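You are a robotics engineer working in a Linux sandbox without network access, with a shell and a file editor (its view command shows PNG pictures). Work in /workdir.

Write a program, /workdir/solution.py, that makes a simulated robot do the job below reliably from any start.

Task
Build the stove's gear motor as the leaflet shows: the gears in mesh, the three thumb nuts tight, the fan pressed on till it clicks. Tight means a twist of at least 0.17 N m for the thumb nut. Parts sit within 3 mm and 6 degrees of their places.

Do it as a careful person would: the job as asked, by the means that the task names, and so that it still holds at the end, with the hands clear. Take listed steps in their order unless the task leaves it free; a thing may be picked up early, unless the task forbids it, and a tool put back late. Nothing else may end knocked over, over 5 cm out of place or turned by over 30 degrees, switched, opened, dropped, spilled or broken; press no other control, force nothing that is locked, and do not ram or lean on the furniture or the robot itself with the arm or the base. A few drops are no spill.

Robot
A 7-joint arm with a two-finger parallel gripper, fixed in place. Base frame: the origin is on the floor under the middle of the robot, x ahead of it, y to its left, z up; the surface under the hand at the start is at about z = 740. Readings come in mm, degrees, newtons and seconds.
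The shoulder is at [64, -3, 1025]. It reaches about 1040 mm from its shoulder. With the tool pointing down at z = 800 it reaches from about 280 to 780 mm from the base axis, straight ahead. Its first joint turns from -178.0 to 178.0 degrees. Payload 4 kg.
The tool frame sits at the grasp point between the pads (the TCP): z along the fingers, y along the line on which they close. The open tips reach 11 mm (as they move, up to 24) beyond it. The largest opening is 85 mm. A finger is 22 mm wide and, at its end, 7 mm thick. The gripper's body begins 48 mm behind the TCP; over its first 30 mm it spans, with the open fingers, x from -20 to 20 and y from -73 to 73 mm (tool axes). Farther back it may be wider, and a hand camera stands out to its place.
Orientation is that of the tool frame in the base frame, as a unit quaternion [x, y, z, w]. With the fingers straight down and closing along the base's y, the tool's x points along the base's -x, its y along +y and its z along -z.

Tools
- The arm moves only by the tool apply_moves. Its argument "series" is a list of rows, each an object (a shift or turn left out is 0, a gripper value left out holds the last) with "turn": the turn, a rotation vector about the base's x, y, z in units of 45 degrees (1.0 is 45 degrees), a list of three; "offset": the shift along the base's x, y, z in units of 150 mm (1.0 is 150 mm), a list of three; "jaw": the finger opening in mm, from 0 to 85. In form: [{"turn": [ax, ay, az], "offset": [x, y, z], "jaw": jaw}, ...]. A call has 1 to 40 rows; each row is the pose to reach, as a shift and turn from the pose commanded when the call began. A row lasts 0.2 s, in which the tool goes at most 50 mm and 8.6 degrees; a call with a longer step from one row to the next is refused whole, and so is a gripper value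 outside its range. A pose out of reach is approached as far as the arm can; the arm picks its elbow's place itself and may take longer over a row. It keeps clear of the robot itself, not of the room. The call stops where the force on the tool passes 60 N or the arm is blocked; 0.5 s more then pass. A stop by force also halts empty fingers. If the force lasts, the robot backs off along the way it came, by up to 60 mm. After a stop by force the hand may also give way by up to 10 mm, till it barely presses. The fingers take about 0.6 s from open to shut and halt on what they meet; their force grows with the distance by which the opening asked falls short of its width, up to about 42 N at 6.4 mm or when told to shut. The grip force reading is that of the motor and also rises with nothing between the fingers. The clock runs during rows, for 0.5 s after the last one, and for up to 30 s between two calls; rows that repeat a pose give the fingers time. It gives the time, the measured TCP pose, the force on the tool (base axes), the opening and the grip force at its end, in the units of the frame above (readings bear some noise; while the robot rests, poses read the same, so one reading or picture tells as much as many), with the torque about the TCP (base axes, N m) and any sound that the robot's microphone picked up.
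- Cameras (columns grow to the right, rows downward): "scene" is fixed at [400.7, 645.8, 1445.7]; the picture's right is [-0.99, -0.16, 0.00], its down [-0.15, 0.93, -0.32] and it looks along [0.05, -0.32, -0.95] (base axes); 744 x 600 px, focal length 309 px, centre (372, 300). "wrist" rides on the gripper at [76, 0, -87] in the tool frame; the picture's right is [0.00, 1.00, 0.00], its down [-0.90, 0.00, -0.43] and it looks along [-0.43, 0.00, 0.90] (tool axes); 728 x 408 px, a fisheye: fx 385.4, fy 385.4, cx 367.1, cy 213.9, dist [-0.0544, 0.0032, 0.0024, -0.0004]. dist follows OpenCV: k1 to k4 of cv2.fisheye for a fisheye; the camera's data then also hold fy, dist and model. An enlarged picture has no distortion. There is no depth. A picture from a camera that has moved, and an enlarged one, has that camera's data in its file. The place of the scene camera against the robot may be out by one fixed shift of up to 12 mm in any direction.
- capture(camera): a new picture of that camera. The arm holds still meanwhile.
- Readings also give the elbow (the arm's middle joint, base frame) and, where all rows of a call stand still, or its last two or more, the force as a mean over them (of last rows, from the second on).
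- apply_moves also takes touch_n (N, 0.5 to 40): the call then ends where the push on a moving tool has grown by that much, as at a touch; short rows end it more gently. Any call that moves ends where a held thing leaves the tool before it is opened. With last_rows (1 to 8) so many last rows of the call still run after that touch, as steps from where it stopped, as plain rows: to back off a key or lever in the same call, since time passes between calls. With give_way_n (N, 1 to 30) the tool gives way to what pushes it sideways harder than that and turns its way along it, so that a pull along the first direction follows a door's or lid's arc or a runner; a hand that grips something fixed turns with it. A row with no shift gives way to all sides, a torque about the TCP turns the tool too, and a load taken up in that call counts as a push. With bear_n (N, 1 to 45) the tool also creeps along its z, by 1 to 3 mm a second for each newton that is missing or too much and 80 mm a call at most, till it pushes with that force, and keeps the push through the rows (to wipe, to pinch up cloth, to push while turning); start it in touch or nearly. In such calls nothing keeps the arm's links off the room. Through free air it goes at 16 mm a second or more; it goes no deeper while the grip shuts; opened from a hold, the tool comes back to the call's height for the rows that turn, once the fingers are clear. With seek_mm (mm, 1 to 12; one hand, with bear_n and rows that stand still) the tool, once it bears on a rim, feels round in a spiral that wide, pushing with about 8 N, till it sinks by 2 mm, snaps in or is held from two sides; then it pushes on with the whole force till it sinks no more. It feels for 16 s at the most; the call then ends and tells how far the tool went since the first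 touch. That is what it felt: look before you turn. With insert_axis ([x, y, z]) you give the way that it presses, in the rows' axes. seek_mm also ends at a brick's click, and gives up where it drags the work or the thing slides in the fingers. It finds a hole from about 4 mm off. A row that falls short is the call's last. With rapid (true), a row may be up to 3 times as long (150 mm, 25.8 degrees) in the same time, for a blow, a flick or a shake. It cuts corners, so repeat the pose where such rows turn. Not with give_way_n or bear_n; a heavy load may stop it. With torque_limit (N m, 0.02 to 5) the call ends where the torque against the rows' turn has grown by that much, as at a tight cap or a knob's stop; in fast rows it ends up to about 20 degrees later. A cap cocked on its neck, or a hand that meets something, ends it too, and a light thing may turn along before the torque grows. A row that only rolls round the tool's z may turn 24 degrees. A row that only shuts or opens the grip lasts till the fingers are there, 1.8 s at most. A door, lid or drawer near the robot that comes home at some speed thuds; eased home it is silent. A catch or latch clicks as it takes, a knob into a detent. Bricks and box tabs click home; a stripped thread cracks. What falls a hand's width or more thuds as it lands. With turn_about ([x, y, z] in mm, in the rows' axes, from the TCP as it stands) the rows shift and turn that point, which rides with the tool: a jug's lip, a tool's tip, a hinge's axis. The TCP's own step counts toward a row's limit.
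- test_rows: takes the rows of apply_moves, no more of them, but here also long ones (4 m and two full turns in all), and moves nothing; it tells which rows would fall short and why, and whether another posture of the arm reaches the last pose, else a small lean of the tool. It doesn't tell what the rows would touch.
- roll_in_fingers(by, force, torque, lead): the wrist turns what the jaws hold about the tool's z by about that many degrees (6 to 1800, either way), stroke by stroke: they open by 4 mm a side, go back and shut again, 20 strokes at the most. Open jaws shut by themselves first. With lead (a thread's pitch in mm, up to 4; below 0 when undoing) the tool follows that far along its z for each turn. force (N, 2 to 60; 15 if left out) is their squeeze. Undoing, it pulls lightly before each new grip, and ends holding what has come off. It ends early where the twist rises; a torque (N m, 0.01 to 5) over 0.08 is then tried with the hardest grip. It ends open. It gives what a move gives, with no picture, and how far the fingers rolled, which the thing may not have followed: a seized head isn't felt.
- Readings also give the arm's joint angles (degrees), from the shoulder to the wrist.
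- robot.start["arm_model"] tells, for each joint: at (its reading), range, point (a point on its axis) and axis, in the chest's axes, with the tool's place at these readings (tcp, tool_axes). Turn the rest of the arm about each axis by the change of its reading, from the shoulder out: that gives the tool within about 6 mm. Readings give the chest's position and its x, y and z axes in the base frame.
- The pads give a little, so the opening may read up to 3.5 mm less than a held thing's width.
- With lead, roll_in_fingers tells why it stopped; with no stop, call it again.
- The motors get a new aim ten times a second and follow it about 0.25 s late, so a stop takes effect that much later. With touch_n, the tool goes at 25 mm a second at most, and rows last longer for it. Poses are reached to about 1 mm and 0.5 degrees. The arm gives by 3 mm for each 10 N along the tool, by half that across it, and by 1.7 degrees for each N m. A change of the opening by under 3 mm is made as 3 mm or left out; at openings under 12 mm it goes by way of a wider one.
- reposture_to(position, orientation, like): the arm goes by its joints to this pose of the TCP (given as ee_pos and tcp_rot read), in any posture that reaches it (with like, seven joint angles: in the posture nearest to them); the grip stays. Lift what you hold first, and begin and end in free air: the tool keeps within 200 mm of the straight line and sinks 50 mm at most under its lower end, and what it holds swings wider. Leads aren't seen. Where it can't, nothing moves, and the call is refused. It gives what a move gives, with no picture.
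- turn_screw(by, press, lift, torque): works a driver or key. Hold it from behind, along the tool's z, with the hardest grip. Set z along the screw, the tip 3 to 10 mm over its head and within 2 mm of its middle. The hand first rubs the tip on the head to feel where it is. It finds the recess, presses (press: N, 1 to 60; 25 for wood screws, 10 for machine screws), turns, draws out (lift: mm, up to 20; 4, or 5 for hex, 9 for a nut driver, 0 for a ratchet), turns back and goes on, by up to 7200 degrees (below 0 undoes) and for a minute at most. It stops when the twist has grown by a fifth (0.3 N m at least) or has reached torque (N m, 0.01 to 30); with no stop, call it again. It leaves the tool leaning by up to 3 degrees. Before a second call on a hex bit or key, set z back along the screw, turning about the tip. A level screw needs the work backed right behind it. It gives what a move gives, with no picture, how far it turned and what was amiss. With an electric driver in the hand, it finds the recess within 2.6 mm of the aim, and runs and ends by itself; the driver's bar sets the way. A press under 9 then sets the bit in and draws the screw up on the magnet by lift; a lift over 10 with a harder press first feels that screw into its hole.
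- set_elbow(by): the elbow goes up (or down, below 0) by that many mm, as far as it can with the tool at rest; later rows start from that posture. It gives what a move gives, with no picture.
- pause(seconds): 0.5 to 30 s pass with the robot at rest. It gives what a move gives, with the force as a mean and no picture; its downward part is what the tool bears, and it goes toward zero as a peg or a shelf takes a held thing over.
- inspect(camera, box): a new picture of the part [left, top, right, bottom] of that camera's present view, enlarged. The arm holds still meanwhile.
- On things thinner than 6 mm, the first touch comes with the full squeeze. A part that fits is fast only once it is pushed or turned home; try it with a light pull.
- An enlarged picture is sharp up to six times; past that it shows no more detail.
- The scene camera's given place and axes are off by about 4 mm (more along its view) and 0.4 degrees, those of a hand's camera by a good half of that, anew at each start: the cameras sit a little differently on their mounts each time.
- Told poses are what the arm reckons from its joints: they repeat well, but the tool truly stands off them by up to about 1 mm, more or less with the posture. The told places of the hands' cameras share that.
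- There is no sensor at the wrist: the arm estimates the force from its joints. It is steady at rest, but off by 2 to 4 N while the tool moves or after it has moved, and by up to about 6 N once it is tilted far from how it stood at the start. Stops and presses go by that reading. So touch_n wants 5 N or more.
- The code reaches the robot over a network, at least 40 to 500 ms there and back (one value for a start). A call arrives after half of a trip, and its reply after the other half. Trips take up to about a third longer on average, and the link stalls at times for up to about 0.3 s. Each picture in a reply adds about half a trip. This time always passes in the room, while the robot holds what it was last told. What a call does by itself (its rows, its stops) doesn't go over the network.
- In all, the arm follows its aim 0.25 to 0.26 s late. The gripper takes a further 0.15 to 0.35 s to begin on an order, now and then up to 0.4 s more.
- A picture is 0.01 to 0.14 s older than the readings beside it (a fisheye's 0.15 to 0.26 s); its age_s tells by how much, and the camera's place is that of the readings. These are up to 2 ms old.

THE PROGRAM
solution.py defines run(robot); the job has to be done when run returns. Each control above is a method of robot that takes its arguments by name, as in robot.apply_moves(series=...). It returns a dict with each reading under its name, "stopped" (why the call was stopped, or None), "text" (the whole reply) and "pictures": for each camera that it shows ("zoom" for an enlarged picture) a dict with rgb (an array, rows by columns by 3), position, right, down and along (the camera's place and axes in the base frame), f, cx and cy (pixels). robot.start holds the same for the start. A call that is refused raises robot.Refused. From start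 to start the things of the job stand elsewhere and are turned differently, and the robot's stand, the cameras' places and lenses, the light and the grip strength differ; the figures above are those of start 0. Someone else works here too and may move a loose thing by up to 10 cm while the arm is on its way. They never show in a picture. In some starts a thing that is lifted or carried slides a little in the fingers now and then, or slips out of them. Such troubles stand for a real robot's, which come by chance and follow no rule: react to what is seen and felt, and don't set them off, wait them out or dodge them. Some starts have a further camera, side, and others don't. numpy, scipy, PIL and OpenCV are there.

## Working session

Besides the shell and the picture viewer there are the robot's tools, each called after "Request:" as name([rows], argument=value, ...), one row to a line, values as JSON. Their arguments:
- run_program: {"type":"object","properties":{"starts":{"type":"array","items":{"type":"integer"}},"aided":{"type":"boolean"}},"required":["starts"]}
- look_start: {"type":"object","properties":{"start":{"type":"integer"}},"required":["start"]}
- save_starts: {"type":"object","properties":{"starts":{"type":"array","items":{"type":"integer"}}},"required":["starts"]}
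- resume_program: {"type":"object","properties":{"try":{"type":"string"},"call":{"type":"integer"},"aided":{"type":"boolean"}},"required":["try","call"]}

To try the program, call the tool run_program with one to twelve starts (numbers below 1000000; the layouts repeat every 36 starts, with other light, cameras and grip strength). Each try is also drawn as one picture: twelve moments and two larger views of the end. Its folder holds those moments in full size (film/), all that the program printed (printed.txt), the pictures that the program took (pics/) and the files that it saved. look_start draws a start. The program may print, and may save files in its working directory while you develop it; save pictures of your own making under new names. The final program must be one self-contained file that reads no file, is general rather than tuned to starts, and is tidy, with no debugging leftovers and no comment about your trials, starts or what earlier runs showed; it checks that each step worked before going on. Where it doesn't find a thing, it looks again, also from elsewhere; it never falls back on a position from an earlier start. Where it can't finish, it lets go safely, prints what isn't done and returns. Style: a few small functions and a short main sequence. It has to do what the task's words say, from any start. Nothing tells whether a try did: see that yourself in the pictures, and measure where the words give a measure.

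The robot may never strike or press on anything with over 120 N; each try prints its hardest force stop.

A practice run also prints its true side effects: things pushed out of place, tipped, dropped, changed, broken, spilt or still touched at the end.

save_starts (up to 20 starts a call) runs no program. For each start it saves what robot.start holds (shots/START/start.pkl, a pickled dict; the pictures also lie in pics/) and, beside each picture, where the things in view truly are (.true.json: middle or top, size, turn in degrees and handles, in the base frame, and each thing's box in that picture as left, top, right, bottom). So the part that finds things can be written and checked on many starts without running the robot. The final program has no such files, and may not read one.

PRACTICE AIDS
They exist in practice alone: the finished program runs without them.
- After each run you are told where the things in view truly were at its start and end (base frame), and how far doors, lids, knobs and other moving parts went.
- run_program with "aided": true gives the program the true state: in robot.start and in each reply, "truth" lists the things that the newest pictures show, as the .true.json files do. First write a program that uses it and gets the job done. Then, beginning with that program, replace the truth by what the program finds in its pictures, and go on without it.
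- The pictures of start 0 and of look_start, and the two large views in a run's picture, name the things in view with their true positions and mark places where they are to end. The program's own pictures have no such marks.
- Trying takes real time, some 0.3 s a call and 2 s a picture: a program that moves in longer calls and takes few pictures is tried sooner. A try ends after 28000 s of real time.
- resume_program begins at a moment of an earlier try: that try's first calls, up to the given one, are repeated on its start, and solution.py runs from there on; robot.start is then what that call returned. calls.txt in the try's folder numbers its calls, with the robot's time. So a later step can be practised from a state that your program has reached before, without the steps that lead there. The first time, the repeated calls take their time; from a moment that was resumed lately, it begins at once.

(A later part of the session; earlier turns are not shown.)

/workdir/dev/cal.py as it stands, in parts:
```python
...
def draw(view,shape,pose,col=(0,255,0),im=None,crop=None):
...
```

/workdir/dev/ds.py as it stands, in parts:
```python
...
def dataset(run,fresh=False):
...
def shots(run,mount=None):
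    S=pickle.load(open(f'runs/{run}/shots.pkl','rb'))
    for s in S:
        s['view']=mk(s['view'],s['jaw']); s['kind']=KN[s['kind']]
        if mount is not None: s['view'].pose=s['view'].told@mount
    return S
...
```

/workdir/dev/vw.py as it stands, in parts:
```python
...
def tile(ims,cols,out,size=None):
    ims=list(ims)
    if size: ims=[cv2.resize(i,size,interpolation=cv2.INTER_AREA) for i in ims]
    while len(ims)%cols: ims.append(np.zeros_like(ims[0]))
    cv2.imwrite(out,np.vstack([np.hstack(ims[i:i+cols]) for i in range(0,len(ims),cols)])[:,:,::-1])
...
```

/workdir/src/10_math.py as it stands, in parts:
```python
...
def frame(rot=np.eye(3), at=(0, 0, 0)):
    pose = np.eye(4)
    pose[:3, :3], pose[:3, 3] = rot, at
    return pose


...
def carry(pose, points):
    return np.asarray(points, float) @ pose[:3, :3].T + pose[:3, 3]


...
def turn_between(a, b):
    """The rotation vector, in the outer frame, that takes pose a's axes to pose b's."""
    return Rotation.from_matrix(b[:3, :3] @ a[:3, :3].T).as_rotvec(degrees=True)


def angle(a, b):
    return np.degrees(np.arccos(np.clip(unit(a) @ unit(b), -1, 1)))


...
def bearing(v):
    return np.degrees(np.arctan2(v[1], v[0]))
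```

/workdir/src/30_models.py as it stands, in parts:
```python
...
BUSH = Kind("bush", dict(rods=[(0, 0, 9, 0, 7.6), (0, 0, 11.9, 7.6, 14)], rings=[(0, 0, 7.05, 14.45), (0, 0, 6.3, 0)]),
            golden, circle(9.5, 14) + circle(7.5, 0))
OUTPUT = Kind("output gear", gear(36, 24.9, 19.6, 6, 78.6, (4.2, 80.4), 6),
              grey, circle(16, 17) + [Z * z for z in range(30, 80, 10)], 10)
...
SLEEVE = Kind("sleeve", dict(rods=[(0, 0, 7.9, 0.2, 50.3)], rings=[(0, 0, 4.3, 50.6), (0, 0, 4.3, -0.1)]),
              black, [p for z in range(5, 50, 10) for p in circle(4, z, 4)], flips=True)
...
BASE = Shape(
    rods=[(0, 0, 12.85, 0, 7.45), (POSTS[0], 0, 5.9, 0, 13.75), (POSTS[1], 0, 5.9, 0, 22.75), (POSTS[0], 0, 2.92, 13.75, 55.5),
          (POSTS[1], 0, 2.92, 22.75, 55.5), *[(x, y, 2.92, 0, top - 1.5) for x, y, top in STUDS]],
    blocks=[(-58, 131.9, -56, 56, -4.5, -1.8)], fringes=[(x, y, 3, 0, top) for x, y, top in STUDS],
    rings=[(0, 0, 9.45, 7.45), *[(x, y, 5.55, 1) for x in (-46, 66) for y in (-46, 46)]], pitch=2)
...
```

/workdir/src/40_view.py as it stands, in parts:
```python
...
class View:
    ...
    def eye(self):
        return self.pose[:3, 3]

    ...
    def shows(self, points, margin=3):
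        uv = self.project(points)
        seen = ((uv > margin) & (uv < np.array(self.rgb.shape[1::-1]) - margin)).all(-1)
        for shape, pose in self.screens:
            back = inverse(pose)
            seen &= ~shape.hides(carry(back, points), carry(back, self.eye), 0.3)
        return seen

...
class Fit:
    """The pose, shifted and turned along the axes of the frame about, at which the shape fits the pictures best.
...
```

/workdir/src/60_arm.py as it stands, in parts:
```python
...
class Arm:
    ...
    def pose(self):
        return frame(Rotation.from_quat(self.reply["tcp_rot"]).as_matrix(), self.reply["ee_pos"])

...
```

Request:
run_program(starts=[40,43,45,38,46,65,62,61], aided=true)

```text
start 40: the program ran to its end; ended at 471 s after 200 calls; force stops 0; side effects: none; picture: runs/017_start40/film.png
truly, at the start (base frame, mm): flanged bush middle [565.0, 29.0, 747.0], turned 121.0 degrees; output gear middle [565.0, -304.0, 792.0], turned 106.0 degrees; brass gear middle [767.0, -108.0, 758.0], turned 105.0 degrees; nylon gear middle [699.0, -265.0, 753.0], turned -39.0 degrees; spacer sleeve middle [395.0, -118.0, 765.0], turned -40.0 degrees; spacer sleeve middle [492.0, -51.0, 765.0], turned 91.0 degrees; spacer sleeve middle [348.0, -280.0, 765.0], turned 14.0 degrees; motor rotor middle [373.0, -168.0, 780.0], turned -58.0 degrees; top plate middle [222.0, -674.0, 775.0], turned -144.0 degrees; motor coil middle [449.0, -489.0, 761.0], turned -37.0 degrees; bearing bridge middle [252.0, -294.0, 759.0], turned -107.0 degrees; thumb nut middle [154.0, -439.0, 747.0], turned -166.0 degrees; thumb nut middle [62.0, -726.0, 759.0], turned 156.0 degrees; thumb nut middle [59.0, -447.0, 747.0], turned -15.0 degrees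; cooling fan middle [-17.0, -598.0, 762.0], turned 93.0 degrees
truly, at the end (base frame, mm): flanged bush middle [611.0, 59.0, 751.0], turned -39.0 degrees; output gear middle [565.0, -304.0, 792.0], turned 106.0 degrees; brass gear middle [767.0, -108.0, 758.0], turned 105.0 degrees; nylon gear middle [699.0, -265.0, 753.0], turned -39.0 degrees; spacer sleeve middle [395.0, -118.0, 765.0], turned -40.0 degrees; spacer sleeve middle [492.0, -51.0, 765.0], turned 91.0 degrees; spacer sleeve middle [348.0, -280.0, 765.0], turned 14.0 degrees; motor rotor middle [373.0, -168.0, 780.0], turned -58.0 degrees; top plate middle [222.0, -674.0, 775.0], turned -144.0 degrees; motor coil middle [551.0, -205.0, 766.0], turned -30.0 degrees; bearing bridge middle [252.0, -294.0, 759.0], turned -107.0 degrees; thumb nut middle [154.0, -439.0, 747.0], turned -166.0 degrees; thumb nut middle [62.0, -726.0, 759.0], turned 156.0 degrees; thumb nut middle [59.0, -447.0, 747.0], turned -15.0 degrees; cooling fan middle [-17.0, -598.0, 762.0], turned 93.0 degrees; peg board middle [584.0, -154.0, 761.0], turned -135.0 degrees
the bush is not where it was; looking again
the bush is not where it was; looking again
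the bush is not where it was; looking again
the bush is not where it was; looking again
the bush is not where it was; looking again
the bush is not where it was; looking again
the bush is not where it was; looking again
the bush is not where it was; looking again
FAILED the bush could not be put in

start 43: the program ran to its end; ended at 1677 s after 479 calls; force stops 0; side effects: none; picture: runs/017_start43/film.png
truly, at the start (base frame, mm): flanged bush middle [479.0, -44.0, 751.0], turned 12.0 degrees; output gear middle [417.0, 15.0, 781.0], turned 160.0 degrees; brass gear middle [706.0, 160.0, 759.0], turned -177.0 degrees; nylon gear middle [626.0, -59.0, 760.0], turned 73.0 degrees; spacer sleeve middle [698.0, 221.0, 765.0], turned -40.0 degrees; spacer sleeve middle [710.0, 41.0, 765.0], turned -160.0 degrees; spacer sleeve middle [566.0, 67.0, 777.0], turned 178.0 degrees; motor rotor middle [589.0, 157.0, 792.0], turned -116.0 degrees; top plate middle [716.0, -504.0, 775.0], turned -91.0 degrees; motor coil middle [559.0, -389.0, 763.0], turned 76.0 degrees; bearing bridge middle [699.0, -234.0, 759.0], turned -178.0 degrees; thumb nut middle [397.0, -397.0, 747.0], turned 34.0 degrees; thumb nut middle [423.0, -585.0, 747.0], turned 131.0 degrees; thumb nut middle [625.0, -525.0, 759.0], turned 30.0 degrees; cooling fan middle [476.0, -696.0, 750.0], turned 56.0 degrees
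truly, at the end (base frame, mm): output gear middle [610.0, -156.0, 806.0], turned 153.0 degrees; brass gear middle [610.0, -192.0, 796.0], turned 109.0 degrees; nylon gear middle [610.0, -228.0, 801.0], turned -29.0 degrees; spacer sleeve middle [566.0, -262.0, 789.0], turned -90.0 degrees; spacer sleeve middle [611.0, -112.0, 789.0], turned 120.0 degrees; motor rotor middle [610.0, -262.0, 835.0], turned -124.0 degrees; top plate middle [609.0, -193.0, 826.0], turned -90.0 degrees; motor coil middle [610.0, -276.0, 839.0], turned -90.0 degrees; bearing bridge middle [610.0, -262.0, 842.0], turned -90.0 degrees; thumb nut middle [610.0, -112.0, 830.0], turned -116.0 degrees; thumb nut middle [654.0, -262.0, 865.0], turned 61.0 degrees; thumb nut middle [566.0, -262.0, 865.0], turned 74.0 degrees; cooling fan middle [610.0, -262.0, 876.0], turned 90.0 degrees; gear motor leaflet middle [863.0, -108.0, 873.0], turned -85.0 degrees; parts board middle [643.0, -534.0, 752.0], turned -91.0 degrees; peg board middle [580.0, 95.0, 761.0], turned -90.0 degrees

start 45: the program ran to its end; ended at 703 s after 307 calls; force stops 0; side effects: none; picture: runs/017_start45/film.png
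truly, at the start (base frame, mm): flanged bush middle [234.0, 741.0, 747.0], turned -70.0 degrees; output gear middle [68.0, 499.0, 781.0], turned 120.0 degrees; brass gear middle [449.0, 605.0, 758.0], turned 46.0 degrees; nylon gear middle [321.0, 408.0, 753.0], turned 71.0 degrees; spacer sleeve middle [245.0, 639.0, 777.0], turned 173.0 degrees; spacer sleeve middle [383.0, 516.0, 748.0], turned -52.0 degrees; spacer sleeve middle [258.0, 467.0, 777.0], turned 142.0 degrees; motor rotor middle [316.0, 715.0, 780.0], turned 24.0 degrees; top plate middle [735.0, 196.0, 775.0], turned -47.0 degrees; motor coil middle [574.0, 91.0, 767.0], turned 116.0 degrees; bearing bridge middle [369.0, 225.0, 759.0], turned 24.0 degrees; thumb nut middle [551.0, 226.0, 747.0], turned 163.0 degrees; thumb nut middle [778.0, -58.0, 747.0], turned 28.0 degrees; thumb nut middle [618.0, -49.0, 747.0], turned -35.0 degrees; cooling fan middle [469.0, 125.0, 750.0], turned -32.0 degrees; peg board middle [210.0, 523.0, 761.0], turned -51.0 degrees
truly, at the end (base frame, mm): output gear middle [471.0, 392.0, 807.0], turned 75.0 degrees; brass gear middle [497.0, 366.0, 796.0], turned 75.0 degrees; nylon gear middle [522.0, 340.0, 801.0], turned 45.0 degrees; spacer sleeve middle [577.0, 349.0, 789.0], turned 135.0 degrees; spacer sleeve middle [383.0, 516.0, 748.0], turned -52.0 degrees; spacer sleeve middle [440.0, 423.0, 789.0], turned 165.0 degrees; motor rotor middle [316.0, 715.0, 780.0], turned 24.0 degrees; top plate middle [735.0, 196.0, 775.0], turned -47.0 degrees; bearing bridge middle [369.0, 225.0, 759.0], turned 24.0 degrees; thumb nut middle [298.0, 333.0, 747.0], turned -90.0 degrees; thumb nut middle [778.0, -58.0, 747.0], turned 28.0 degrees; cooling fan middle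 [469.0, 125.0, 750.0], turned -32.0 degrees; peg board middle [210.0, 523.0, 761.0], turned -51.0 degrees; gear motor leaflet middle [757.0, 472.0, 873.0], turned -50.0 degrees
the sleeve is not where it was; looking again
the sleeve is not where it was; looking again
the sleeve is not where it was; looking again
the sleeve is not where it was; looking again
the sleeve is not where it was; looking again
the sleeve is not where it was; looking again
the sleeve is not where it was; looking again
the sleeve is not where it was; looking again
the sleeve is not where it was; looking again
FAILED the sleeve could not be put in

start 38: the program ran to its end; ended at 1442 s after 487 calls; force stops 0; side effects: none; picture: runs/017_start38/film.png
truly, at the start (base frame, mm): flanged bush middle [208.0, 407.0, 759.0], turned -82.0 degrees; output gear middle [307.0, 652.0, 781.0], turned -125.0 degrees; brass gear middle [73.0, 593.0, 758.0], turned -62.0 degrees; nylon gear middle [551.0, 437.0, 753.0], turned -94.0 degrees; spacer sleeve middle [269.0, 327.0, 765.0], turned -50.0 degrees; spacer sleeve middle [375.0, 293.0, 765.0], turned 160.0 degrees; spacer sleeve middle [194.0, 694.0, 765.0], turned 92.0 degrees; motor rotor middle [227.0, 494.0, 792.0], turned 45.0 degrees; top plate middle [686.0, 172.0, 775.0], turned -45.0 degrees; motor coil middle [379.0, 199.0, 754.0], turned 39.0 degrees; bearing bridge middle [587.0, 269.0, 759.0], turned 159.0 degrees; thumb nut middle [749.0, -22.0, 750.0], turned 20.0 degrees; thumb nut middle [647.0, -150.0, 747.0], turned 21.0 degrees; thumb nut middle [670.0, -12.0, 759.0], turned -163.0 degrees; cooling fan middle [807.0, 43.0, 760.0], turned 106.0 degrees; peg board middle [237.0, 513.0, 761.0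], turned -45.0 degrees
truly, at the end (base frame, mm): output gear middle [436.0, 357.0, 806.0], turned -150.0 degrees; brass gear middle [461.0, 331.0, 796.0], turned -152.0 degrees; nylon gear middle [487.0, 305.0, 801.0], turned -92.0 degrees; spacer sleeve middle [404.0, 388.0, 789.0], turned -15.0 degrees; spacer sleeve middle [542.0, 313.0, 789.0], turned 165.0 degrees; spacer sleeve middle [479.0, 251.0, 789.0], turned 45.0 degrees; motor rotor middle [511.0, 282.0, 835.0], turned 13.0 degrees; top plate middle [462.0, 330.0, 826.0], turned -45.0 degrees; motor coil middle [521.0, 271.0, 839.0], turned -45.0 degrees; bearing bridge middle [510.0, 282.0, 842.0], turned 135.0 degrees; thumb nut middle [479.0, 251.0, 865.0], turned 123.0 degrees; thumb nut middle [541.0, 313.0, 865.0], turned 73.0 degrees; thumb nut middle [404.0, 388.0, 830.0], turned -119.0 degrees; cooling fan middle [511.0, 282.0, 876.0], turned 151.0 degrees; parts board middle [658.0, 99.0, 752.0], turned -45.0 degrees; gear motor leaflet middle [626.0, 629.0, 873.0], turned -44.0 degrees
the fan is not where it was; looking again

start 46: the program ran to its end; ended at 855 s after 380 calls; force stops 0; side effects: none; picture: runs/017_start46/film.png
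truly, at the start (base frame, mm): flanged bush middle [146.0, 494.0, 747.0], turned 102.0 degrees; output gear middle [387.0, 281.0, 781.0], turned -65.0 degrees; brass gear middle [470.0, 495.0, 770.0], turned 62.0 degrees; nylon gear middle [483.0, 209.0, 753.0], turned -4.0 degrees; spacer sleeve middle [178.0, 438.0, 765.0], turned 63.0 degrees; spacer sleeve middle [409.0, 176.0, 765.0], turned 126.0 degrees; spacer sleeve middle [326.0, 493.0, 777.0], turned 45.0 degrees; motor rotor middle [233.0, 337.0, 780.0], turned 118.0 degrees; top plate middle [857.0, 161.0, 775.0], turned -54.0 degrees; motor coil middle [617.0, 116.0, 758.0], turned -104.0 degrees; bearing bridge middle [834.0, -122.0, 750.0], turned -90.0 degrees; thumb nut middle [640.0, -63.0, 747.0], turned 161.0 degrees; thumb nut middle [826.0, 48.0, 759.0], turned -177.0 degrees; thumb nut middle [708.0, 131.0, 759.0], turned -131.0 degrees; cooling fan middle [921.0, -24.0, 757.0], turned -174.0 degrees; peg board middle [362.0, 473.0, 761.0], turned -39.0 degrees
truly, at the end (base frame, mm): output gear middle [542.0, 322.0, 807.0], turned -73.0 degrees; brass gear middle [567.0, 296.0, 796.0], turned 0.0 degrees; nylon gear middle [593.0, 270.0, 801.0], turned 2.0 degrees; spacer sleeve middle [647.0, 277.0, 789.0], turned 15.0 degrees; spacer sleeve middle [510.0, 352.0, 789.0], turned 104.0 degrees; spacer sleeve middle [585.0, 216.0, 789.0], turned 0.0 degrees; motor rotor middle [616.0, 247.0, 835.0], turned 116.0 degrees; top plate middle [567.0, 295.0, 826.0], turned -45.0 degrees; motor coil middle [627.0, 236.0, 839.0], turned -45.0 degrees; bearing bridge middle [834.0, -122.0, 750.0], turned -90.0 degrees; thumb nut middle [640.0, -63.0, 747.0], turned 161.0 degrees; thumb nut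 middle [826.0, 48.0, 759.0], turned -177.0 degrees; thumb nut middle [708.0, 131.0, 759.0], turned -131.0 degrees; cooling fan middle [921.0, -24.0, 757.0], turned -174.0 degrees; parts board middle [817.0, 94.0, 752.0], turned -54.0 degrees
the arm did not get there (None); looking again
the output gear is not where it was; looking again
there is no way to take the bridge; looking again
there is no way to take the bridge; looking again
there is no way to take the bridge; looking again
there is no way to take the bridge; looking again
there is no way to take the bridge; looking again
there is no way to take the bridge; looking again
there is no way to take the bridge; looking again
there is no way to take the bridge; looking again
there is no way to take the bridge; looking again
FAILED the bridge could not be put in

start 65: the program ran to its end; ended at 415 s after 202 calls; force stops 0; side effects: none; picture: runs/017_start65/film.png
truly, at the start (base frame, mm): flanged bush middle [311.0, 565.0, 747.0], turned 57.0 degrees; output gear middle [276.0, 716.0, 759.0], turned -135.0 degrees; brass gear middle [252.0, 369.0, 758.0], turned -129.0 degrees; nylon gear middle [575.0, 445.0, 753.0], turned 94.0 degrees; spacer sleeve middle [296.0, 436.0, 765.0], turned 4.0 degrees; spacer sleeve middle [230.0, 423.0, 748.0], turned 28.0 degrees; spacer sleeve middle [186.0, 494.0, 777.0], turned -60.0 degrees; motor rotor middle [352.0, 679.0, 780.0], turned 35.0 degrees; top plate middle [693.0, 228.0, 775.0], turned -47.0 degrees; motor coil middle [447.0, 190.0, 754.0], turned -131.0 degrees; bearing bridge middle [322.0, 274.0, 759.0], turned -125.0 degrees; thumb nut middle [783.0, 106.0, 759.0], turned -134.0 degrees; thumb nut middle [731.0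, 42.0, 759.0], turned 79.0 degrees; thumb nut middle [768.0, 7.0, 747.0], turned 10.0 degrees; cooling fan middle [588.0, -17.0, 750.0], turned -177.0 degrees
truly, at the end (base frame, mm): flanged bush middle [436.0, 427.0, 772.0], turned 119.0 degrees; output gear middle [276.0, 715.0, 759.0], turned -136.0 degrees; brass gear middle [252.0, 369.0, 758.0], turned -129.0 degrees; nylon gear middle [575.0, 445.0, 753.0], turned 94.0 degrees; spacer sleeve middle [230.0, 423.0, 748.0], turned 28.0 degrees; spacer sleeve middle [186.0, 494.0, 777.0], turned -60.0 degrees; motor rotor middle [352.0, 679.0, 780.0], turned 35.0 degrees; top plate middle [693.0, 228.0, 775.0], turned -47.0 degrees; bearing bridge middle [322.0, 274.0, 759.0], turned -125.0 degrees; thumb nut middle [783.0, 106.0, 759.0], turned -134.0 degrees; thumb nut middle [731.0, 42.0, 759.0], turned 79.0 degrees; thumb nut middle [768.0, 7.0, 747.0], turned 10.0 degrees; cooling fan middle [588.0, -17.0, 750.0], turned -177.0 degrees; peg board middle [165.0, 577.0, 761.0], turned -60.0 degrees; gear motor leaflet middle [624.0, 652.0, 873.0], turned -39.0 degrees
the output gear is not where it was; looking again
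the arm did not get there (None); looking again
the output gear is not where it was; looking again
the output gear is not where it was; looking again
the output gear is not where it was; looking again
the output gear is not where it was; looking again
the output gear is not where it was; looking again
the output gear is not where it was; looking again
the output gear is not where it was; looking again
FAILED the output gear could not be put in

start 62: the program ran to its end; ended at 1502 s after 472 calls; force stops 0; side effects: none; picture: runs/017_start62/film.png
truly, at the start (base frame, mm): flanged bush middle [274.0, 227.0, 747.0], turned 26.0 degrees; output gear middle [552.0, 427.0, 781.0], turned 64.0 degrees; brass gear middle [203.0, 518.0, 758.0], turned 29.0 degrees; nylon gear middle [515.0, 103.0, 753.0], turned 76.0 degrees; spacer sleeve middle [360.0, 122.0, 765.0], turned -40.0 degrees; spacer sleeve middle [322.0, 419.0, 777.0], turned -148.0 degrees; spacer sleeve middle [425.0, 219.0, 765.0], turned -16.0 degrees; motor rotor middle [229.0, 330.0, 780.0], turned 150.0 degrees; top plate middle [800.0, 53.0, 775.0], turned -44.0 degrees; motor coil middle [611.0, 263.0, 773.0], turned 32.0 degrees; bearing bridge middle [755.0, 245.0, 759.0], turned 30.0 degrees; thumb nut middle [721.0, -185.0, 752.0], turned -38.0 degrees; thumb nut middle [588.0, 50.0, 747.0], turned -59.0 degrees; thumb nut middle [865.0, -180.0, 747.0], turned -93.0 degrees; cooling fan middle [513.0, 0.0, 750.0], turned 47.0 degrees; parts board middle [772.0, -20.0, 752.0], turned -44.0 degrees
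truly, at the end (base frame, mm): output gear middle [542.0, 251.0, 806.0], turned 46.0 degrees; brass gear middle [567.0, 225.0, 796.0], turned -49.0 degrees; nylon gear middle [593.0, 199.0, 801.0], turned 89.0 degrees; spacer sleeve middle [511.0, 282.0, 789.0], turned -60.0 degrees; spacer sleeve middle [585.0, 145.0, 789.0], turned 165.0 degrees; spacer sleeve middle [648.0, 207.0, 789.0], turned -30.0 degrees; motor rotor middle [617.0, 175.0, 835.0], turned 146.0 degrees; top plate middle [568.0, 224.0, 826.0], turned -45.0 degrees; motor coil middle [627.0, 165.0, 839.0], turned -45.0 degrees; bearing bridge middle [617.0, 176.0, 842.0], turned 135.0 degrees; thumb nut middle [585.0, 145.0, 865.0], turned 35.0 degrees; thumb nut middle [510.0, 282.0, 830.0], turned -28.0 degrees; thumb nut middle [647.0, 207.0, 865.0], turned -97.0 degrees; cooling fan middle [617.0, 175.0, 876.0], turned 61.0 degrees; parts board middle [772.0, -20.0, 752.0], turned -44.0 degrees; gear motor leaflet middle [800.0, 448.0, 873.0], turned -50.0 degrees

start 61: the program ran to its end; ended at 1473 s after 466 calls; force stops 0; side effects: none; picture: runs/017_start61/film.png
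truly, at the start (base frame, mm): flanged bush middle [442.0, 432.0, 747.0], turned 38.0 degrees; output gear middle [344.0, 601.0, 781.0], turned 138.0 degrees; brass gear middle [231.0, 380.0, 759.0], turned 2.0 degrees; nylon gear middle [286.0, 663.0, 755.0], turned -179.0 degrees; spacer sleeve middle [235.0, 533.0, 777.0], turned 43.0 degrees; spacer sleeve middle [197.0, 489.0, 777.0], turned 58.0 degrees; spacer sleeve middle [525.0, 548.0, 765.0], turned -44.0 degrees; motor rotor middle [605.0, 449.0, 780.0], turned -6.0 degrees; top plate middle [776.0, 159.0, 775.0], turned -48.0 degrees; motor coil middle [346.0, 287.0, 754.0], turned 45.0 degrees; bearing bridge middle [496.0, 173.0, 759.0], turned -152.0 degrees; thumb nut middle [759.0, -58.0, 759.0], turned -151.0 degrees; thumb nut middle [599.0, 203.0, 747.0], turned 176.0 degrees; thumb nut middle [633.0, 27.0, 759.0], turned 69.0 degrees; cooling fan middle [849.0, 43.0, 762.0], turned 53.0 degrees; peg board middle [268.0, 519.0, 761.0], turned -40.0 degrees
truly, at the end (base frame, mm): output gear middle [541.0, 392.0, 806.0], turned 121.0 degrees; brass gear middle [567.0, 367.0, 796.0], turned -120.0 degrees; nylon gear middle [592.0, 341.0, 801.0], turned 174.0 degrees; spacer sleeve middle [648.0, 348.0, 789.0], turned 0.0 degrees; spacer sleeve middle [510.0, 423.0, 789.0], turned -15.0 degrees; spacer sleeve middle [585.0, 286.0, 789.0], turned -60.0 degrees; motor rotor middle [617.0, 317.0, 835.0], turned 1.0 degrees; top plate middle [568.0, 366.0, 826.0], turned -45.0 degrees; motor coil middle [626.0, 307.0, 839.0], turned -45.0 degrees; bearing bridge middle [616.0, 317.0, 842.0], turned -45.0 degrees; thumb nut middle [585.0, 286.0, 865.0], turned -104.0 degrees; thumb nut middle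 [647.0, 348.0, 865.0], turned 168.0 degrees; thumb nut middle [510.0, 423.0, 830.0], turned 105.0 degrees; cooling fan middle [617.0, 317.0, 876.0], turned 74.0 degrees; gear motor leaflet middle [818.0, 478.0, 873.0], turned -38.0 degrees; parts board middle [743.0, 88.0, 752.0], turned -48.0 degrees
a part slipped from the fingers; looking again
a part slipped from the fingers; looking again
```

```bash
cd /workdir; for r in runs/017_*; do echo "### $r $(grep -c '^== step' $r/log.txt)"; grep -E "TROUBLE|aside|set down|found|gone|doubt|twist test|sought|Error|pushed" $r/log.txt | cut -c1-260 | head -24; done
```

```text
### runs/017_start38 15
== aside sleeve (2.0 -88.4 1.3)
 set down (447.5 508.5 765.3) tilt 0.16 off -0.23 None
== aside bridge (169.0 45.0 -4.8)
 set down (687.1 42.1 771.2) tilt 0.05 off 0.20 None
  pushed (-0.76 0.07 0.53) 49.10 None 
  sought off (-0.44 -0.35 0.12) F 0.70 jaw 13.60 the tool went since the first touch: [-0.4, -0.8, -31.9]
  twist test -1.8:0.26 -3.6:0.35 -5.7:0.31 -7.6:0.30 -9.7:0.46 -11.6:0.22 -13.8:0.18 -15.7:0.44 -18.0:0.24 -19.8:0.27 -21.9:0.35 -28.4:0.00 -33.9:0.18 -39.7:0.22 -45.7:0.29 -52.1:0.39 -58.0:0.09 -64.1:0.30 -69.5:0.14 -75.9:0.23 -81.9:0.17 -88.0:0.04 -94.2:-0.1
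 set down (375.1 212.2 747.6) tilt 0.69 off 1.02 None
TROUBLE the fan is not where it was jaw 24.00 at (809.1 28.5 809.8) t 1379.20
 gone fan 0.04
 found fan share 0.83 at (820.4 -18.6 749.9) tilt 0.20
### runs/017_start40 1
doubt bush 0.79 (-1.9 2.2 -0.64)
== aside coil (72.4 102.3 -3.8)
 set down (551.4 -204.5 765.2) tilt 0.62 off -0.59 None
 gone coil 0.76
 found coil share 0.77 at (549.2 -203.4 764.1) tilt 7.43
 set down (607.3 49.5 750.9) tilt 105.37 off -2.27 None
 gone bush 0.22
 found bush share 0.70 at (608.7 60.1 749.8) tilt 66.65
TROUBLE the bush is not where it was jaw 32.00 at (586.7 8.5 789.5) t 255.10
TROUBLE the bush is not where it was jaw 32.00 at (587.0 8.4 788.7) t 283.00
TROUBLE the bush is not where it was jaw 32.40 at (586.4 8.8 789.4) t 311.00
TROUBLE the bush is not where it was jaw 31.60 at (587.0 8.3 789.6) t 339.10
TROUBLE the bush is not where it was jaw 31.60 at (586.8 8.3 789.2) t 367.10
TROUBLE the bush is not where it was jaw 32.00 at (586.2 8.5 789.5) t 395.10
TROUBLE the bush is not where it was jaw 31.60 at (587.0 7.8 789.5) t 423.00
TROUBLE the bush is not where it was jaw 31.60 at (587.4 8.2 789.2) t 451.10
### runs/017_start43 15
== aside nylon gear (-96.9 15.8 -4.7)
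 set down (446.6 -216.3 753.6) tilt 0.32 off 0.23 None
== aside bridge (77.4 89.1 -4.8)
 set down (466.4 -317.4 759.4) tilt 0.23 off 0.20 None
 set down (446.6 -457.0 750.0) tilt 0.52 off 2.79 row 7: TOUCH
  pushed (0.41 -0.15 0.00) 49.70 None 
  sought off (-0.59 0.79 -1.9) F 5.80 jaw 40.90 the tool went since the first touch: [0.9, -1.0, -2.2]
  twist test -1.9:0.20 -3.5:0.43 -5.5:0.52 -7.4:0.38 -9.4:0.28 -11.6:0.37 -13.6:0.35 -15.7:0.29 -17.7:0.32 -19.6:0.11 -22.0:0.12 -28.1:0.07 -33.6:0.09 -39.5:0.45 -45.7:0.35 -51.8:0.05 -58.1:0.03 -64.0:-0.01 -69.4:0.25 -75.4:0.31 -78.4:0.22 -78.6:0.31 -78.7:0.1
 set down (446.3 -337.1 747.3) tilt 0.33 off 0.09 None
### runs/017_start45 7
doubt sleeve 0.87 (-2.6 0.08 0.25)
doubt sleeve 0.51 (-0.04 -1.8 3.8)
== aside nut (173.6 -61.3 -16.8)
 set down (297.1 332.4 747.4) tilt 0.42 off 0.07 None
  pushed (-0.82 0.32 -0.10) 49.00 None 
  sought off (-0.57 -0.06 0.26) F 1.20 jaw 13.70 the tool went since the first touch: [-0.5, -0.5, -31.8]
TROUBLE the sleeve is not where it was jaw 24.50 at (369.8 501.4 802.1) t 448.20
TROUBLE the sleeve is not where it was jaw 24.50 at (369.9 501.7 802.9) t 478.00
TROUBLE the sleeve is not where it was jaw 23.90 at (369.6 501.1 803.2) t 507.80
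TROUBLE the sleeve is not where it was jaw 23.90 at (370.3 501.3 803.2) t 537.50
TROUBLE the sleeve is not where it was jaw 24.50 at (370.5 500.6 803.2) t 566.60
TROUBLE the sleeve is not where it was jaw 23.60 at (369.8 501.3 802.6) t 596.40
TROUBLE the sleeve is not where it was jaw 23.60 at (369.3 500.9 802.5) t 625.50
TROUBLE the sleeve is not where it was jaw 23.90 at (369.3 500.9 803.0) t 655.30
TROUBLE the sleeve is not where it was jaw 24.50 at (369.8 501.3 803.6) t 684.50
### runs/017_start46 11
== aside coil (198.2 -91.2 -6.2)
 set down (622.5 6.7 755.2) tilt 0.47 off 1.31 None
 gone coil 0.86
 found coil share 0.86 at (623.7 6.6 753.9) tilt 8.25
  pushed (-0.21 -0.01 0.27) 49.60 None 
TROUBLE the arm did not get there (None) jaw 11.50 at (389.6 283.6 825.6) t 267.30
 gone output gear 0.11
 found output gear share 0.62 at (373.2 293.6 766.8) tilt 104.11
TROUBLE the output gear is not where it was jaw 20.00 at (320.0 344.2 793.2) t 292.30
 gone output gear 0.22
 found output gear share 0.74 at (385.6 281.7 778.5) tilt 0.05
TROUBLE there is no way to take the bridge jaw 67.70 at (632.4 230.7 884.3) t 670.20
TROUBLE there is no way to take the bridge jaw 85.10 at (791.8 -169.4 911.6) t 698.40
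TROUBLE there is no way to take the bridge jaw 85.10 at (793.1 -170.1 912.2) t 717.30
TROUBLE there is no way to take the bridge jaw 85.10 at (792.7 -170.1 911.3) t 737.10
TROUBLE there is no way to take the bridge jaw 85.10 at (791.5 -170.3 912.0) t 756.70
TROUBLE there is no way to take the bridge jaw 85.10 at (793.1 -169.5 911.3) t 776.70
TROUBLE there is no way to take the bridge jaw 85.10 at (792.6 -169.5 911.6) t 796.50
TROUBLE there is no way to take the bridge jaw 85.10 at (792.8 -168.9 911.6) t 816.10
TROUBLE there is no way to take the bridge jaw 85.10 at (792.3 -169.3 911.8) t 835.10
### runs/017_start61 15
== aside rotor (5.0 84.9 15.7)
 set down (327.7 488.1 792.0) tilt 0.18 off 0.14 None
  pushed (0.55 1.1 -0.09) 48.50 None 
TROUBLE a part slipped from the fingers jaw 0.00 at (409.7 402.0 863.6) t 293.00
 gone brass gear 0.10
 found brass gear share 0.85 at (366.2 401.7 758.7) tilt 3.85
TROUBLE a part slipped from the fingers jaw 0.00 at (368.1 400.2 824.6) t 323.70
 gone brass gear 0.15
 found brass gear share 0.88 at (366.8 401.3 758.5) tilt 3.62
  twist test -1.8:0.24 -3.8:0.19 -5.7:0.18 -7.9:0.28 -9.6:0.12 -11.9:0.39 -13.3:0.33 -15.4:0.45 -17.6:0.38 -19.9:0.28 -21.8:0.18 -28.0:-0.02 -34.1:0.10 -39.9:0.16 -45.6:0.38 -51.7:0.53 -57.8:0.10 -64.1:0.25 -70.2:-0.04 -75.6:0.17 -82.1:0.38 -88.0:0.32 -90.5:0.
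### runs/017_start62 15
doubt coil 0.48 (-1.0 0.47 -6.7)
== aside coil (39.8 56.8 2.3)
 set down (355.1 206.6 752.4) tilt 0.34 off -1.19 None
 gone coil 0.57
 found coil share 0.84 at (356.2 204.4 754.4) tilt 8.51
  pushed (0.37 0.09 -0.29) 49.10 None 
 set down (129.1 433.9 761.2) tilt 0.46 off 1.90 row 8: TOUCH
  twist test -1.8:0.22 -3.5:0.33 -5.7:0.17 -7.4:0.20 -9.7:0.41 -11.5:0.34 -13.6:0.30 -15.5:0.22 -17.4:0.20 -19.8:0.34 -21.7:0.25 -27.8:0.27 -34.1:-0.05 -39.7:0.18 -45.4:0.20 -51.3:0.38 -57.6:0.14 -64.0:-0.01 -69.7:0.19 -75.5:0.25 -81.9:-0.02 -87.9:0.22 -93.9:0
 set down (129.0 433.7 748.0) tilt 0.53 off 0.18 row 9: TOUCH
 set down (410.7 149.6 747.5) tilt 0.34 off 0.24 row 8: TOUCH
### runs/017_start65 2
doubt bush 0.65 (-2.2 -1.7 0.22)
doubt output gear 0.42 (3.7 2.8 -0.90)
doubt brass gear 0.28 (0.26 0.60 -0.20)
doubt nylon gear 0.34 (-0.41 -0.53 0.15)
doubt sleeve 0.86 (-2.1 -1.8 0.25)
doubt sleeve 0.76 (-2.4 -1.4 0.50)
doubt top plate 0.80 (-2.5 -1.3 -1.0)
doubt nut 0.72 (-2.8 -0.50 0.15)
doubt nut 0.66 (-2.5 -0.77 0.15)
doubt nut 0.60 (-2.5 -0.64 0.15)
doubt fan 0.71 (-2.8 -1.1 -0.11)
  pushed (-0.26 0.29 -1.3) 50.00 None 
TROUBLE the output gear is not where it was jaw 20.10 at (294.7 707.1 827.1) t 188.10
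 gone output gear 0.37
 found output gear share 0.66 at (274.1 714.1 758.2) tilt 110.95
 set down (273.7 715.0 758.2) tilt 110.60 off -0.28 None
TROUBLE the arm did not get there (None) jaw 21.30 at (299.8 699.2 798.6) t 245.80
TROUBLE the output gear is not where it was jaw 20.50 at (308.0 692.9 820.0) t 267.60
TROUBLE the output gear is not where it was jaw 20.10 at (308.3 693.0 820.1) t 289.40
TROUBLE the output gear is not where it was jaw 20.50 at (308.1 692.4 819.8) t 311.30
TROUBLE the output gear is not where it was jaw 20.10 at (307.6 692.7 819.8) t 333.30
TROUBLE the output gear is not where it was jaw 19.80 at (308.2 691.9 819.4) t 355.50
TROUBLE the output gear is not where it was jaw 20.10 at (307.7 692.4 820.0) t 377.50
TROUBLE the output gear is not where it was jaw 19.80 at (307.9 693.0 820.0) t 399.40
```

```bash
cd /workdir; for s in 38 43 61 62; do grep "twist test" runs/017_start$s/log.txt | cut -c255-; done; head -1 runs/017_start*/log.txt | grep base; grep -B1 -A8 "step 1 " runs/017_start46/log.txt | cut -c1-200; for s in 38 45; do grep -A9 "step 2 " runs/017_start$s/log.txt | cut -c1-160; done; cat > dev/t15.py <<'E'
exec(open('dev/ds.py').read())
ims=[]
for r,k,i in (('40',BUSH,1),('45',SLEEVE,2),('65',OUTPUT,0),('65',OUTPUT,2),('46',OUTPUT,0),('46',OUTPUT,1)):
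    S=[s for s in shots('017_start'+r) if s['kind'] is k and s['tag']=='pick']; s=S[i]
    ims.append(draw(s['view'],s['kind'].shape,s['pose']))
tile(ims,3,'view/a.png',(450,450))
E
python dev/t15.py
```

```text
2:-0.11 -99.6:0.41 -105.6:0.36
.7:0.14 -78.9:0.13 -79.3:0.19
0.5:0.15 -90.6:0.04 -90.7:0.11
93.9:0.13 -99.9:0.11 -103.6:0.31
base (435.2 356.0 764.0) -45.02 mount (0.37 0.06 -0.26)
base (426.6 -363.5 763.9) -134.92 mount (-3.4 2.9 -1.5)
base (610.8 -157.0 764.0) -90.15 mount (-1.4 -0.75 0.43)
base (469.1 392.0 764.0) -44.84 mount (1.3 1.6 -2.0)
base (540.5 320.9 764.0) -45.07 mount (-0.76 1.8 -4.8)
base (542.3 392.1 764.0) -44.97 mount (1.7 -0.09 -0.51)
base (541.7 251.6 764.0) -45.09 mount (0.33 -1.2 -2.0)
base (433.3 425.7 764.0) -45.03 mount (-0.48 1.3 -3.3)
 seated share 0.58 off (-0.02 0.01 0.20) tilt 0.00
== step 1 output gear t 238.70
pick output gear grip (0.00 0.00 45.0) 0.00 share (0.86 0.91 0.60) moved 0.18 tilt 0.00 z 740.00
TROUBLE the arm did not get there (None) jaw 11.50 at (389.6 283.6 825.6) t 267.30
 gone output gear 0.11
 found output gear share 0.62 at (373.2 293.6 766.8) tilt 104.11
pick output gear grip (0.00 0.00 45.0) 37.50 share (0.11 0.65 0.00) moved 1.16 tilt 103.76 z 776.17
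TROUBLE the output gear is not where it was jaw 20.00 at (320.0 344.2 793.2) t 292.30
 gone output gear 0.22
 found output gear share 0.74 at (385.6 281.7 778.5) tilt 0.05
== step 2 brass gear t 291.50
pick brass gear grip (0.00 0.00 27.0) 0.00 share (0.77 0.89 0.93) moved 0.12 tilt 0.00 z 740.00
 sight share 0.80 0.82 slid (-0.86 0.40 -0.02) (0.01 -0.13 -0.28) host (-0.13 0.16 0.00)
  above off (0.76 0.37 45.2) F -2.10 jaw 14.10 
  lowered off (-1.1 -0.24 6.3) F 1.40 jaw 14.10 
  twisted off (-0.85 -0.17 -1.6) F -0.70 jaw 14.10 
 seated share 0.81 off (0.16 -0.13 -0.40) tilt 0.11
== step 3 nylon gear t 337.20
pick nylon gear grip (0.00 0.00 21.5) 0.00 share (0.56 0.79 0.72 0.64) moved 0.16 tilt 0.00 z 740.00
 sight share 0.60 0.61 slid (0.04 -0.34 0.01) (0.01 0.03 0.27) host (-0.03 0.10 -0.00)
== step 2 brass gear t 272.20
pick brass gear grip (0.00 0.00 27.0) -7.50 share (0.61 0.76 0.82 0.74) moved 0.22 tilt 0.00 z 740.00
 sight share 0.74 0.75 slid (0.19 -0.88 -0.01) (-0.03 0.06 0.31) host (0.16 -0.26 -0.00)
  above off (-0.03 -0.51 45.4) F -2.20 jaw 13.70 
  lowered off (-0.32 0.09 0.25) F 4.50 jaw 13.70 
 seated share 0.76 off (0.15 0.05 0.77) tilt 0.12
== step 3 nylon gear t 314.10
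pick nylon gear grip (0.00 0.00 21.5) 0.00 share (0.67 0.68 0.70) moved 0.16 tilt 0.00 z 740.00
 sight share 0.57 0.57 slid (-1.1 -0.28 -0.04) (0.01 -0.17 0.50) host (-0.21 0.15 0.00)
  above off (0.05 -0.19 36.2) F 1.00 jaw 13.70 
```

View /workdir/view/a.png

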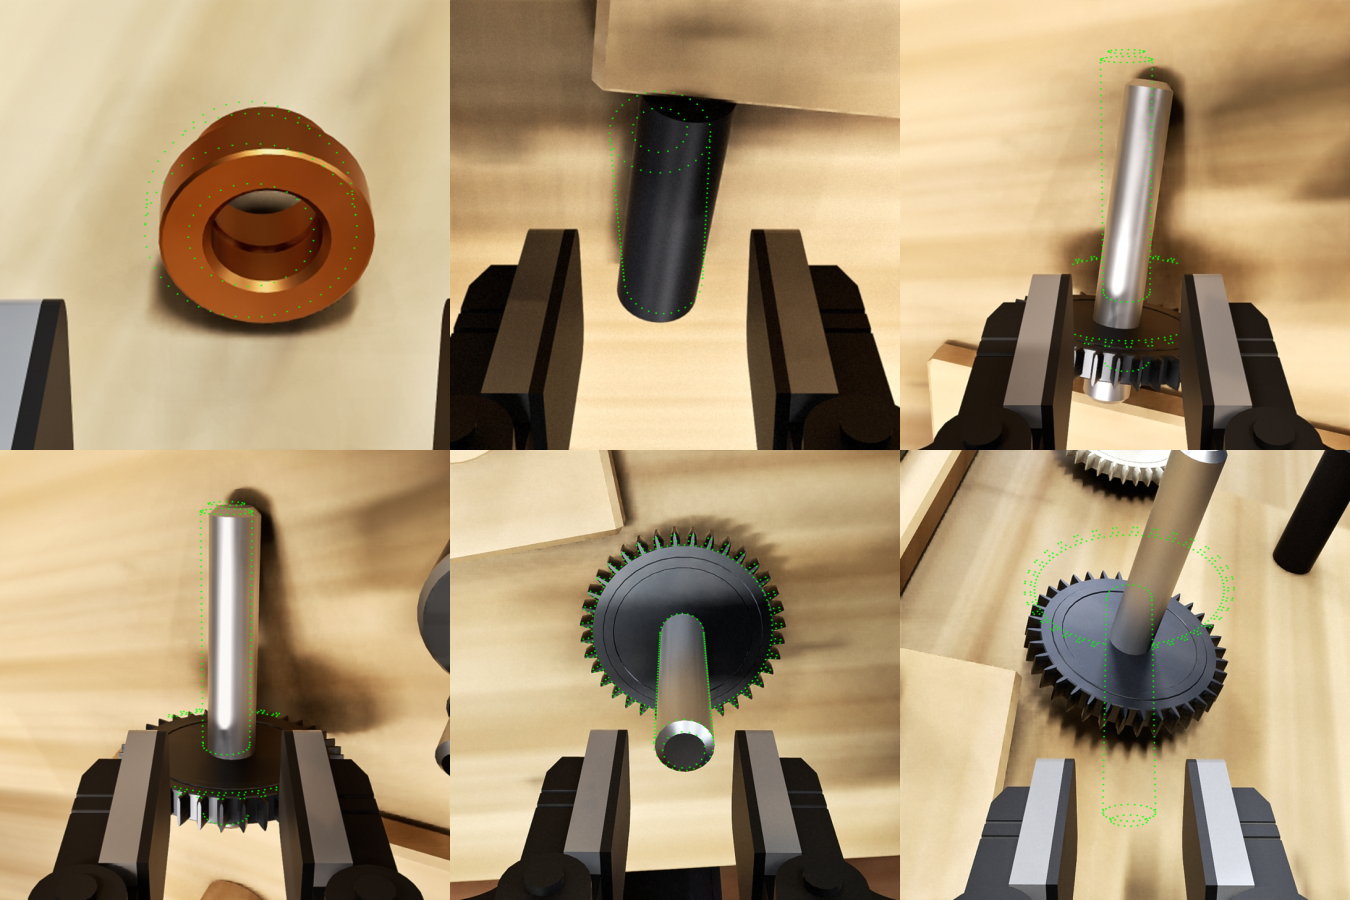

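```bash
cd /workdir
cat > dev/t15.py <<'E'
exec(open('dev/ds.py').read())
for r in ('40','65','46','45','38'):
    D=dataset('017_start'+r); base=D['base']; m=D['mount']
    print(r,'mount',m[:3,3],turn_between(np.eye(4),m),'base',base[:3,3])
    for tag in ('cal','survey'):
      for v in D[tag]:
        if v.shows(carry(base,BASE.points)).mean()<.5: continue
        f=Fit([v],BASE,base,frame(v.pose[:3,:3],carry(base,(37,0,20))),(3,3,3,.01,.01,.2),(5,4,3,2,1.5,1,.7,.5))
        d=carry(f.pose,(37,0,20))-carry(base,(37,0,20))
        print('  ',tag,'toolx az',round(bearing(v.tool[:3,0])),'tilt',round(angle(v.tool[:3,2],-Z)),'look az/el',round(bearing(-v.middle)),round(90-angle(-v.middle,Z)),'cam off',v.pose[:3,:3].T@d,round(f.share,2))
E
python dev/t15.py
```

```text
40 mount [-3.38  2.86 -1.51] [0.25 0.42 0.06] base [ 426.64 -363.53  763.95]
   cal toolx az -46 tilt 2 look az/el -41 75 cam off [ 0.08 -0.14 -0.06] 0.9
   cal toolx az 6 tilt 28 look az/el 61 56 cam off [-0.75  0.12  0.43] 0.9
   cal toolx az -98 tilt 26 look az/el -146 57 cam off [ 0.15 -0.33 -0.4 ] 0.88
   cal toolx az 124 tilt 23 look az/el 122 53 cam off [0.52 0.23 0.23] 0.89
   survey toolx az -35 tilt 23 look az/el 54 71 cam off [-0.52  1.02  1.14] 0.87
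   survey toolx az -55 tilt 24 look az/el -145 72 cam off [ 1.33 -0.43 -0.63] 0.83
   survey toolx az -35 tilt 24 look az/el 54 71 cam off [-0.16  0.36  0.41] 0.86
   survey toolx az -55 tilt 24 look az/el -145 72 cam off [ 0.89 -0.46 -0.94] 0.9
   survey toolx az -35 tilt 24 look az/el 54 71 cam off [-0.59  0.75  0.76] 0.89
   survey toolx az -55 tilt 24 look az/el -145 72 cam off [ 0.35 -0.04 -0.63] 0.9
65 mount [-0.48  1.29 -3.34] [ 0.2   0.01 -0.08] base [433.31 425.68 763.96]
   cal toolx az 48 tilt 2 look az/el 48 75 cam off [ 0.11 -0.06 -0.29] 0.83
   cal toolx az 92 tilt 30 look az/el 153 56 cam off [-0.43  0.08  0.12] 0.87
   cal toolx az 4 tilt 29 look az/el -55 56 cam off [ 0.15 -0.08 -0.07] 0.87
   cal toolx az -153 tilt 23 look az/el -146 53 cam off [ 0.15 -0.01  0.35] 0.92
   survey toolx az 55 tilt 24 look az/el 145 71 cam off [0.21 0.48 0.35] 0.84
   survey toolx az 35 tilt 24 look az/el -55 71 cam off [ 0.1   0.05 -0.26] 0.83
   survey toolx az 55 tilt 24 look az/el 144 71 cam off [-0.38 -0.06 -0.1 ] 0.82
   survey toolx az 35 tilt 23 look az/el -55 71 cam off [-0.05 -0.14 -0.19] 0.91
   survey toolx az 55 tilt 24 look az/el 144 71 cam off [-0.31  0.42  0.23] 0.84
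   survey toolx az 35 tilt 24 look az/el -55 71 cam off [ 0.12  0.18 -0.23] 0.89
46 mount [-0.76  1.85 -4.77] [-0.12 -0.08 -0.26] base [540.46 320.93 764.02]
   cal toolx az 29 tilt 3 look az/el 35 74 cam off [-0.15  0.16 -0.11] 0.87
   cal toolx az 82 tilt 28 look az/el 137 56 cam off [0.31 0.21 0.13] 0.9
   cal toolx az -14 tilt 28 look az/el -69 56 cam off [-0.24  0.   -0.14] 0.89
   cal toolx az -161 tilt 23 look az/el -161 53 cam off [ 0.1  -0.41  0.22] 0.91
   survey toolx az 55 tilt 23 look az/el 144 71 cam off [ 0.69  0.63 -0.18] 0.86
   survey toolx az 35 tilt 24 look az/el -54 71 cam off [-0.01 -0.15 -1.14] 0.83
   survey toolx az 55 tilt 24 look az/el 143 72 cam off [ 0.09 -0.34  0.04] 0.85
   survey toolx az 39 tilt 27 look az/el -71 72 cam off [-0.08 -0.1  -0.22] 0.91
   survey toolx az 55 tilt 24 look az/el 143 72 cam off [0.02 0.21 0.06] 0.88
   survey toolx az 34 tilt 24 look az/el -54 71 cam off [ 0.11  0.17 -0.22] 0.91
45 mount [ 1.26  1.6  -2.05] [-0.15  0.22 -0.13] base [469.11 392.04 763.98]
   cal toolx az 37 tilt 2 look az/el 44 74 cam off [-0.08  0.08 -0.59] 0.84
   cal toolx az 90 tilt 29 look az/el 146 56 cam off [-0.23 -0.08  0.34] 0.85
   cal toolx az -6 tilt 28 look az/el -59 56 cam off [ 0.14 -0.07 -0.03] 0.86
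   cal toolx az -154 tilt 24 look az/el -151 52 cam off [ 0.1  -0.02  0.26] 0.88
   survey toolx az 46 tilt 26 look az/el 143 71 cam off [-0.7   0.18  0.09] 0.81
   survey toolx az 35 tilt 23 look az/el -54 71 cam off [-0.03  0.54 -0.73] 0.83
   survey toolx az 46 tilt 26 look az/el 144 71 cam off [0.04 0.32 0.23] 0.8
   survey toolx az 35 tilt 24 look az/el -53 71 cam off [ 0.32  0.48 -0.5 ] 0.88
   survey toolx az 46 tilt 26 look az/el 143 71 cam off [-0.28 -0.24 -0.1 ] 0.84
   survey toolx az 36 tilt 24 look az/el -53 71 cam off [-0.18 -0.04 -0.96] 0.87
38 mount [ 0.37  0.06 -0.26] [0.02 0.09 0.09] base [435.18 355.97 763.97]
   cal toolx az 39 tilt 2 look az/el 46 74 cam off [0.06 0.06 0.02] 0.86
   cal toolx az 91 tilt 29 look az/el 148 56 cam off [-0.36 -0.33 -0.07] 0.87
   cal toolx az -5 tilt 28 look az/el -59 56 cam off [ 0.32  0.02 -0.19] 0.85
   cal toolx az -152 tilt 23 look az/el -151 52 cam off [-0.04  0.21  0.3 ] 0.89
   survey toolx az 55 tilt 24 look az/el 144 71 cam off [-0.04  0.4  -0.67] 0.86
   survey toolx az 35 tilt 23 look az/el -54 71 cam off [0.46 0.56 0.31] 0.8
   survey toolx az 55 tilt 24 look az/el 144 71 cam off [-0.33 -0.13  0.15] 0.86
   survey toolx az 35 tilt 24 look az/el -54 71 cam off [ 0.29  0.09 -0.26] 0.88
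   survey toolx az 55 tilt 24 look az/el 144 71 cam off [-0.62 -0.15  0.41] 0.9
   survey toolx az 35 tilt 23 look az/el -54 71 cam off [-0.26  0.22  0.19] 0.89
```

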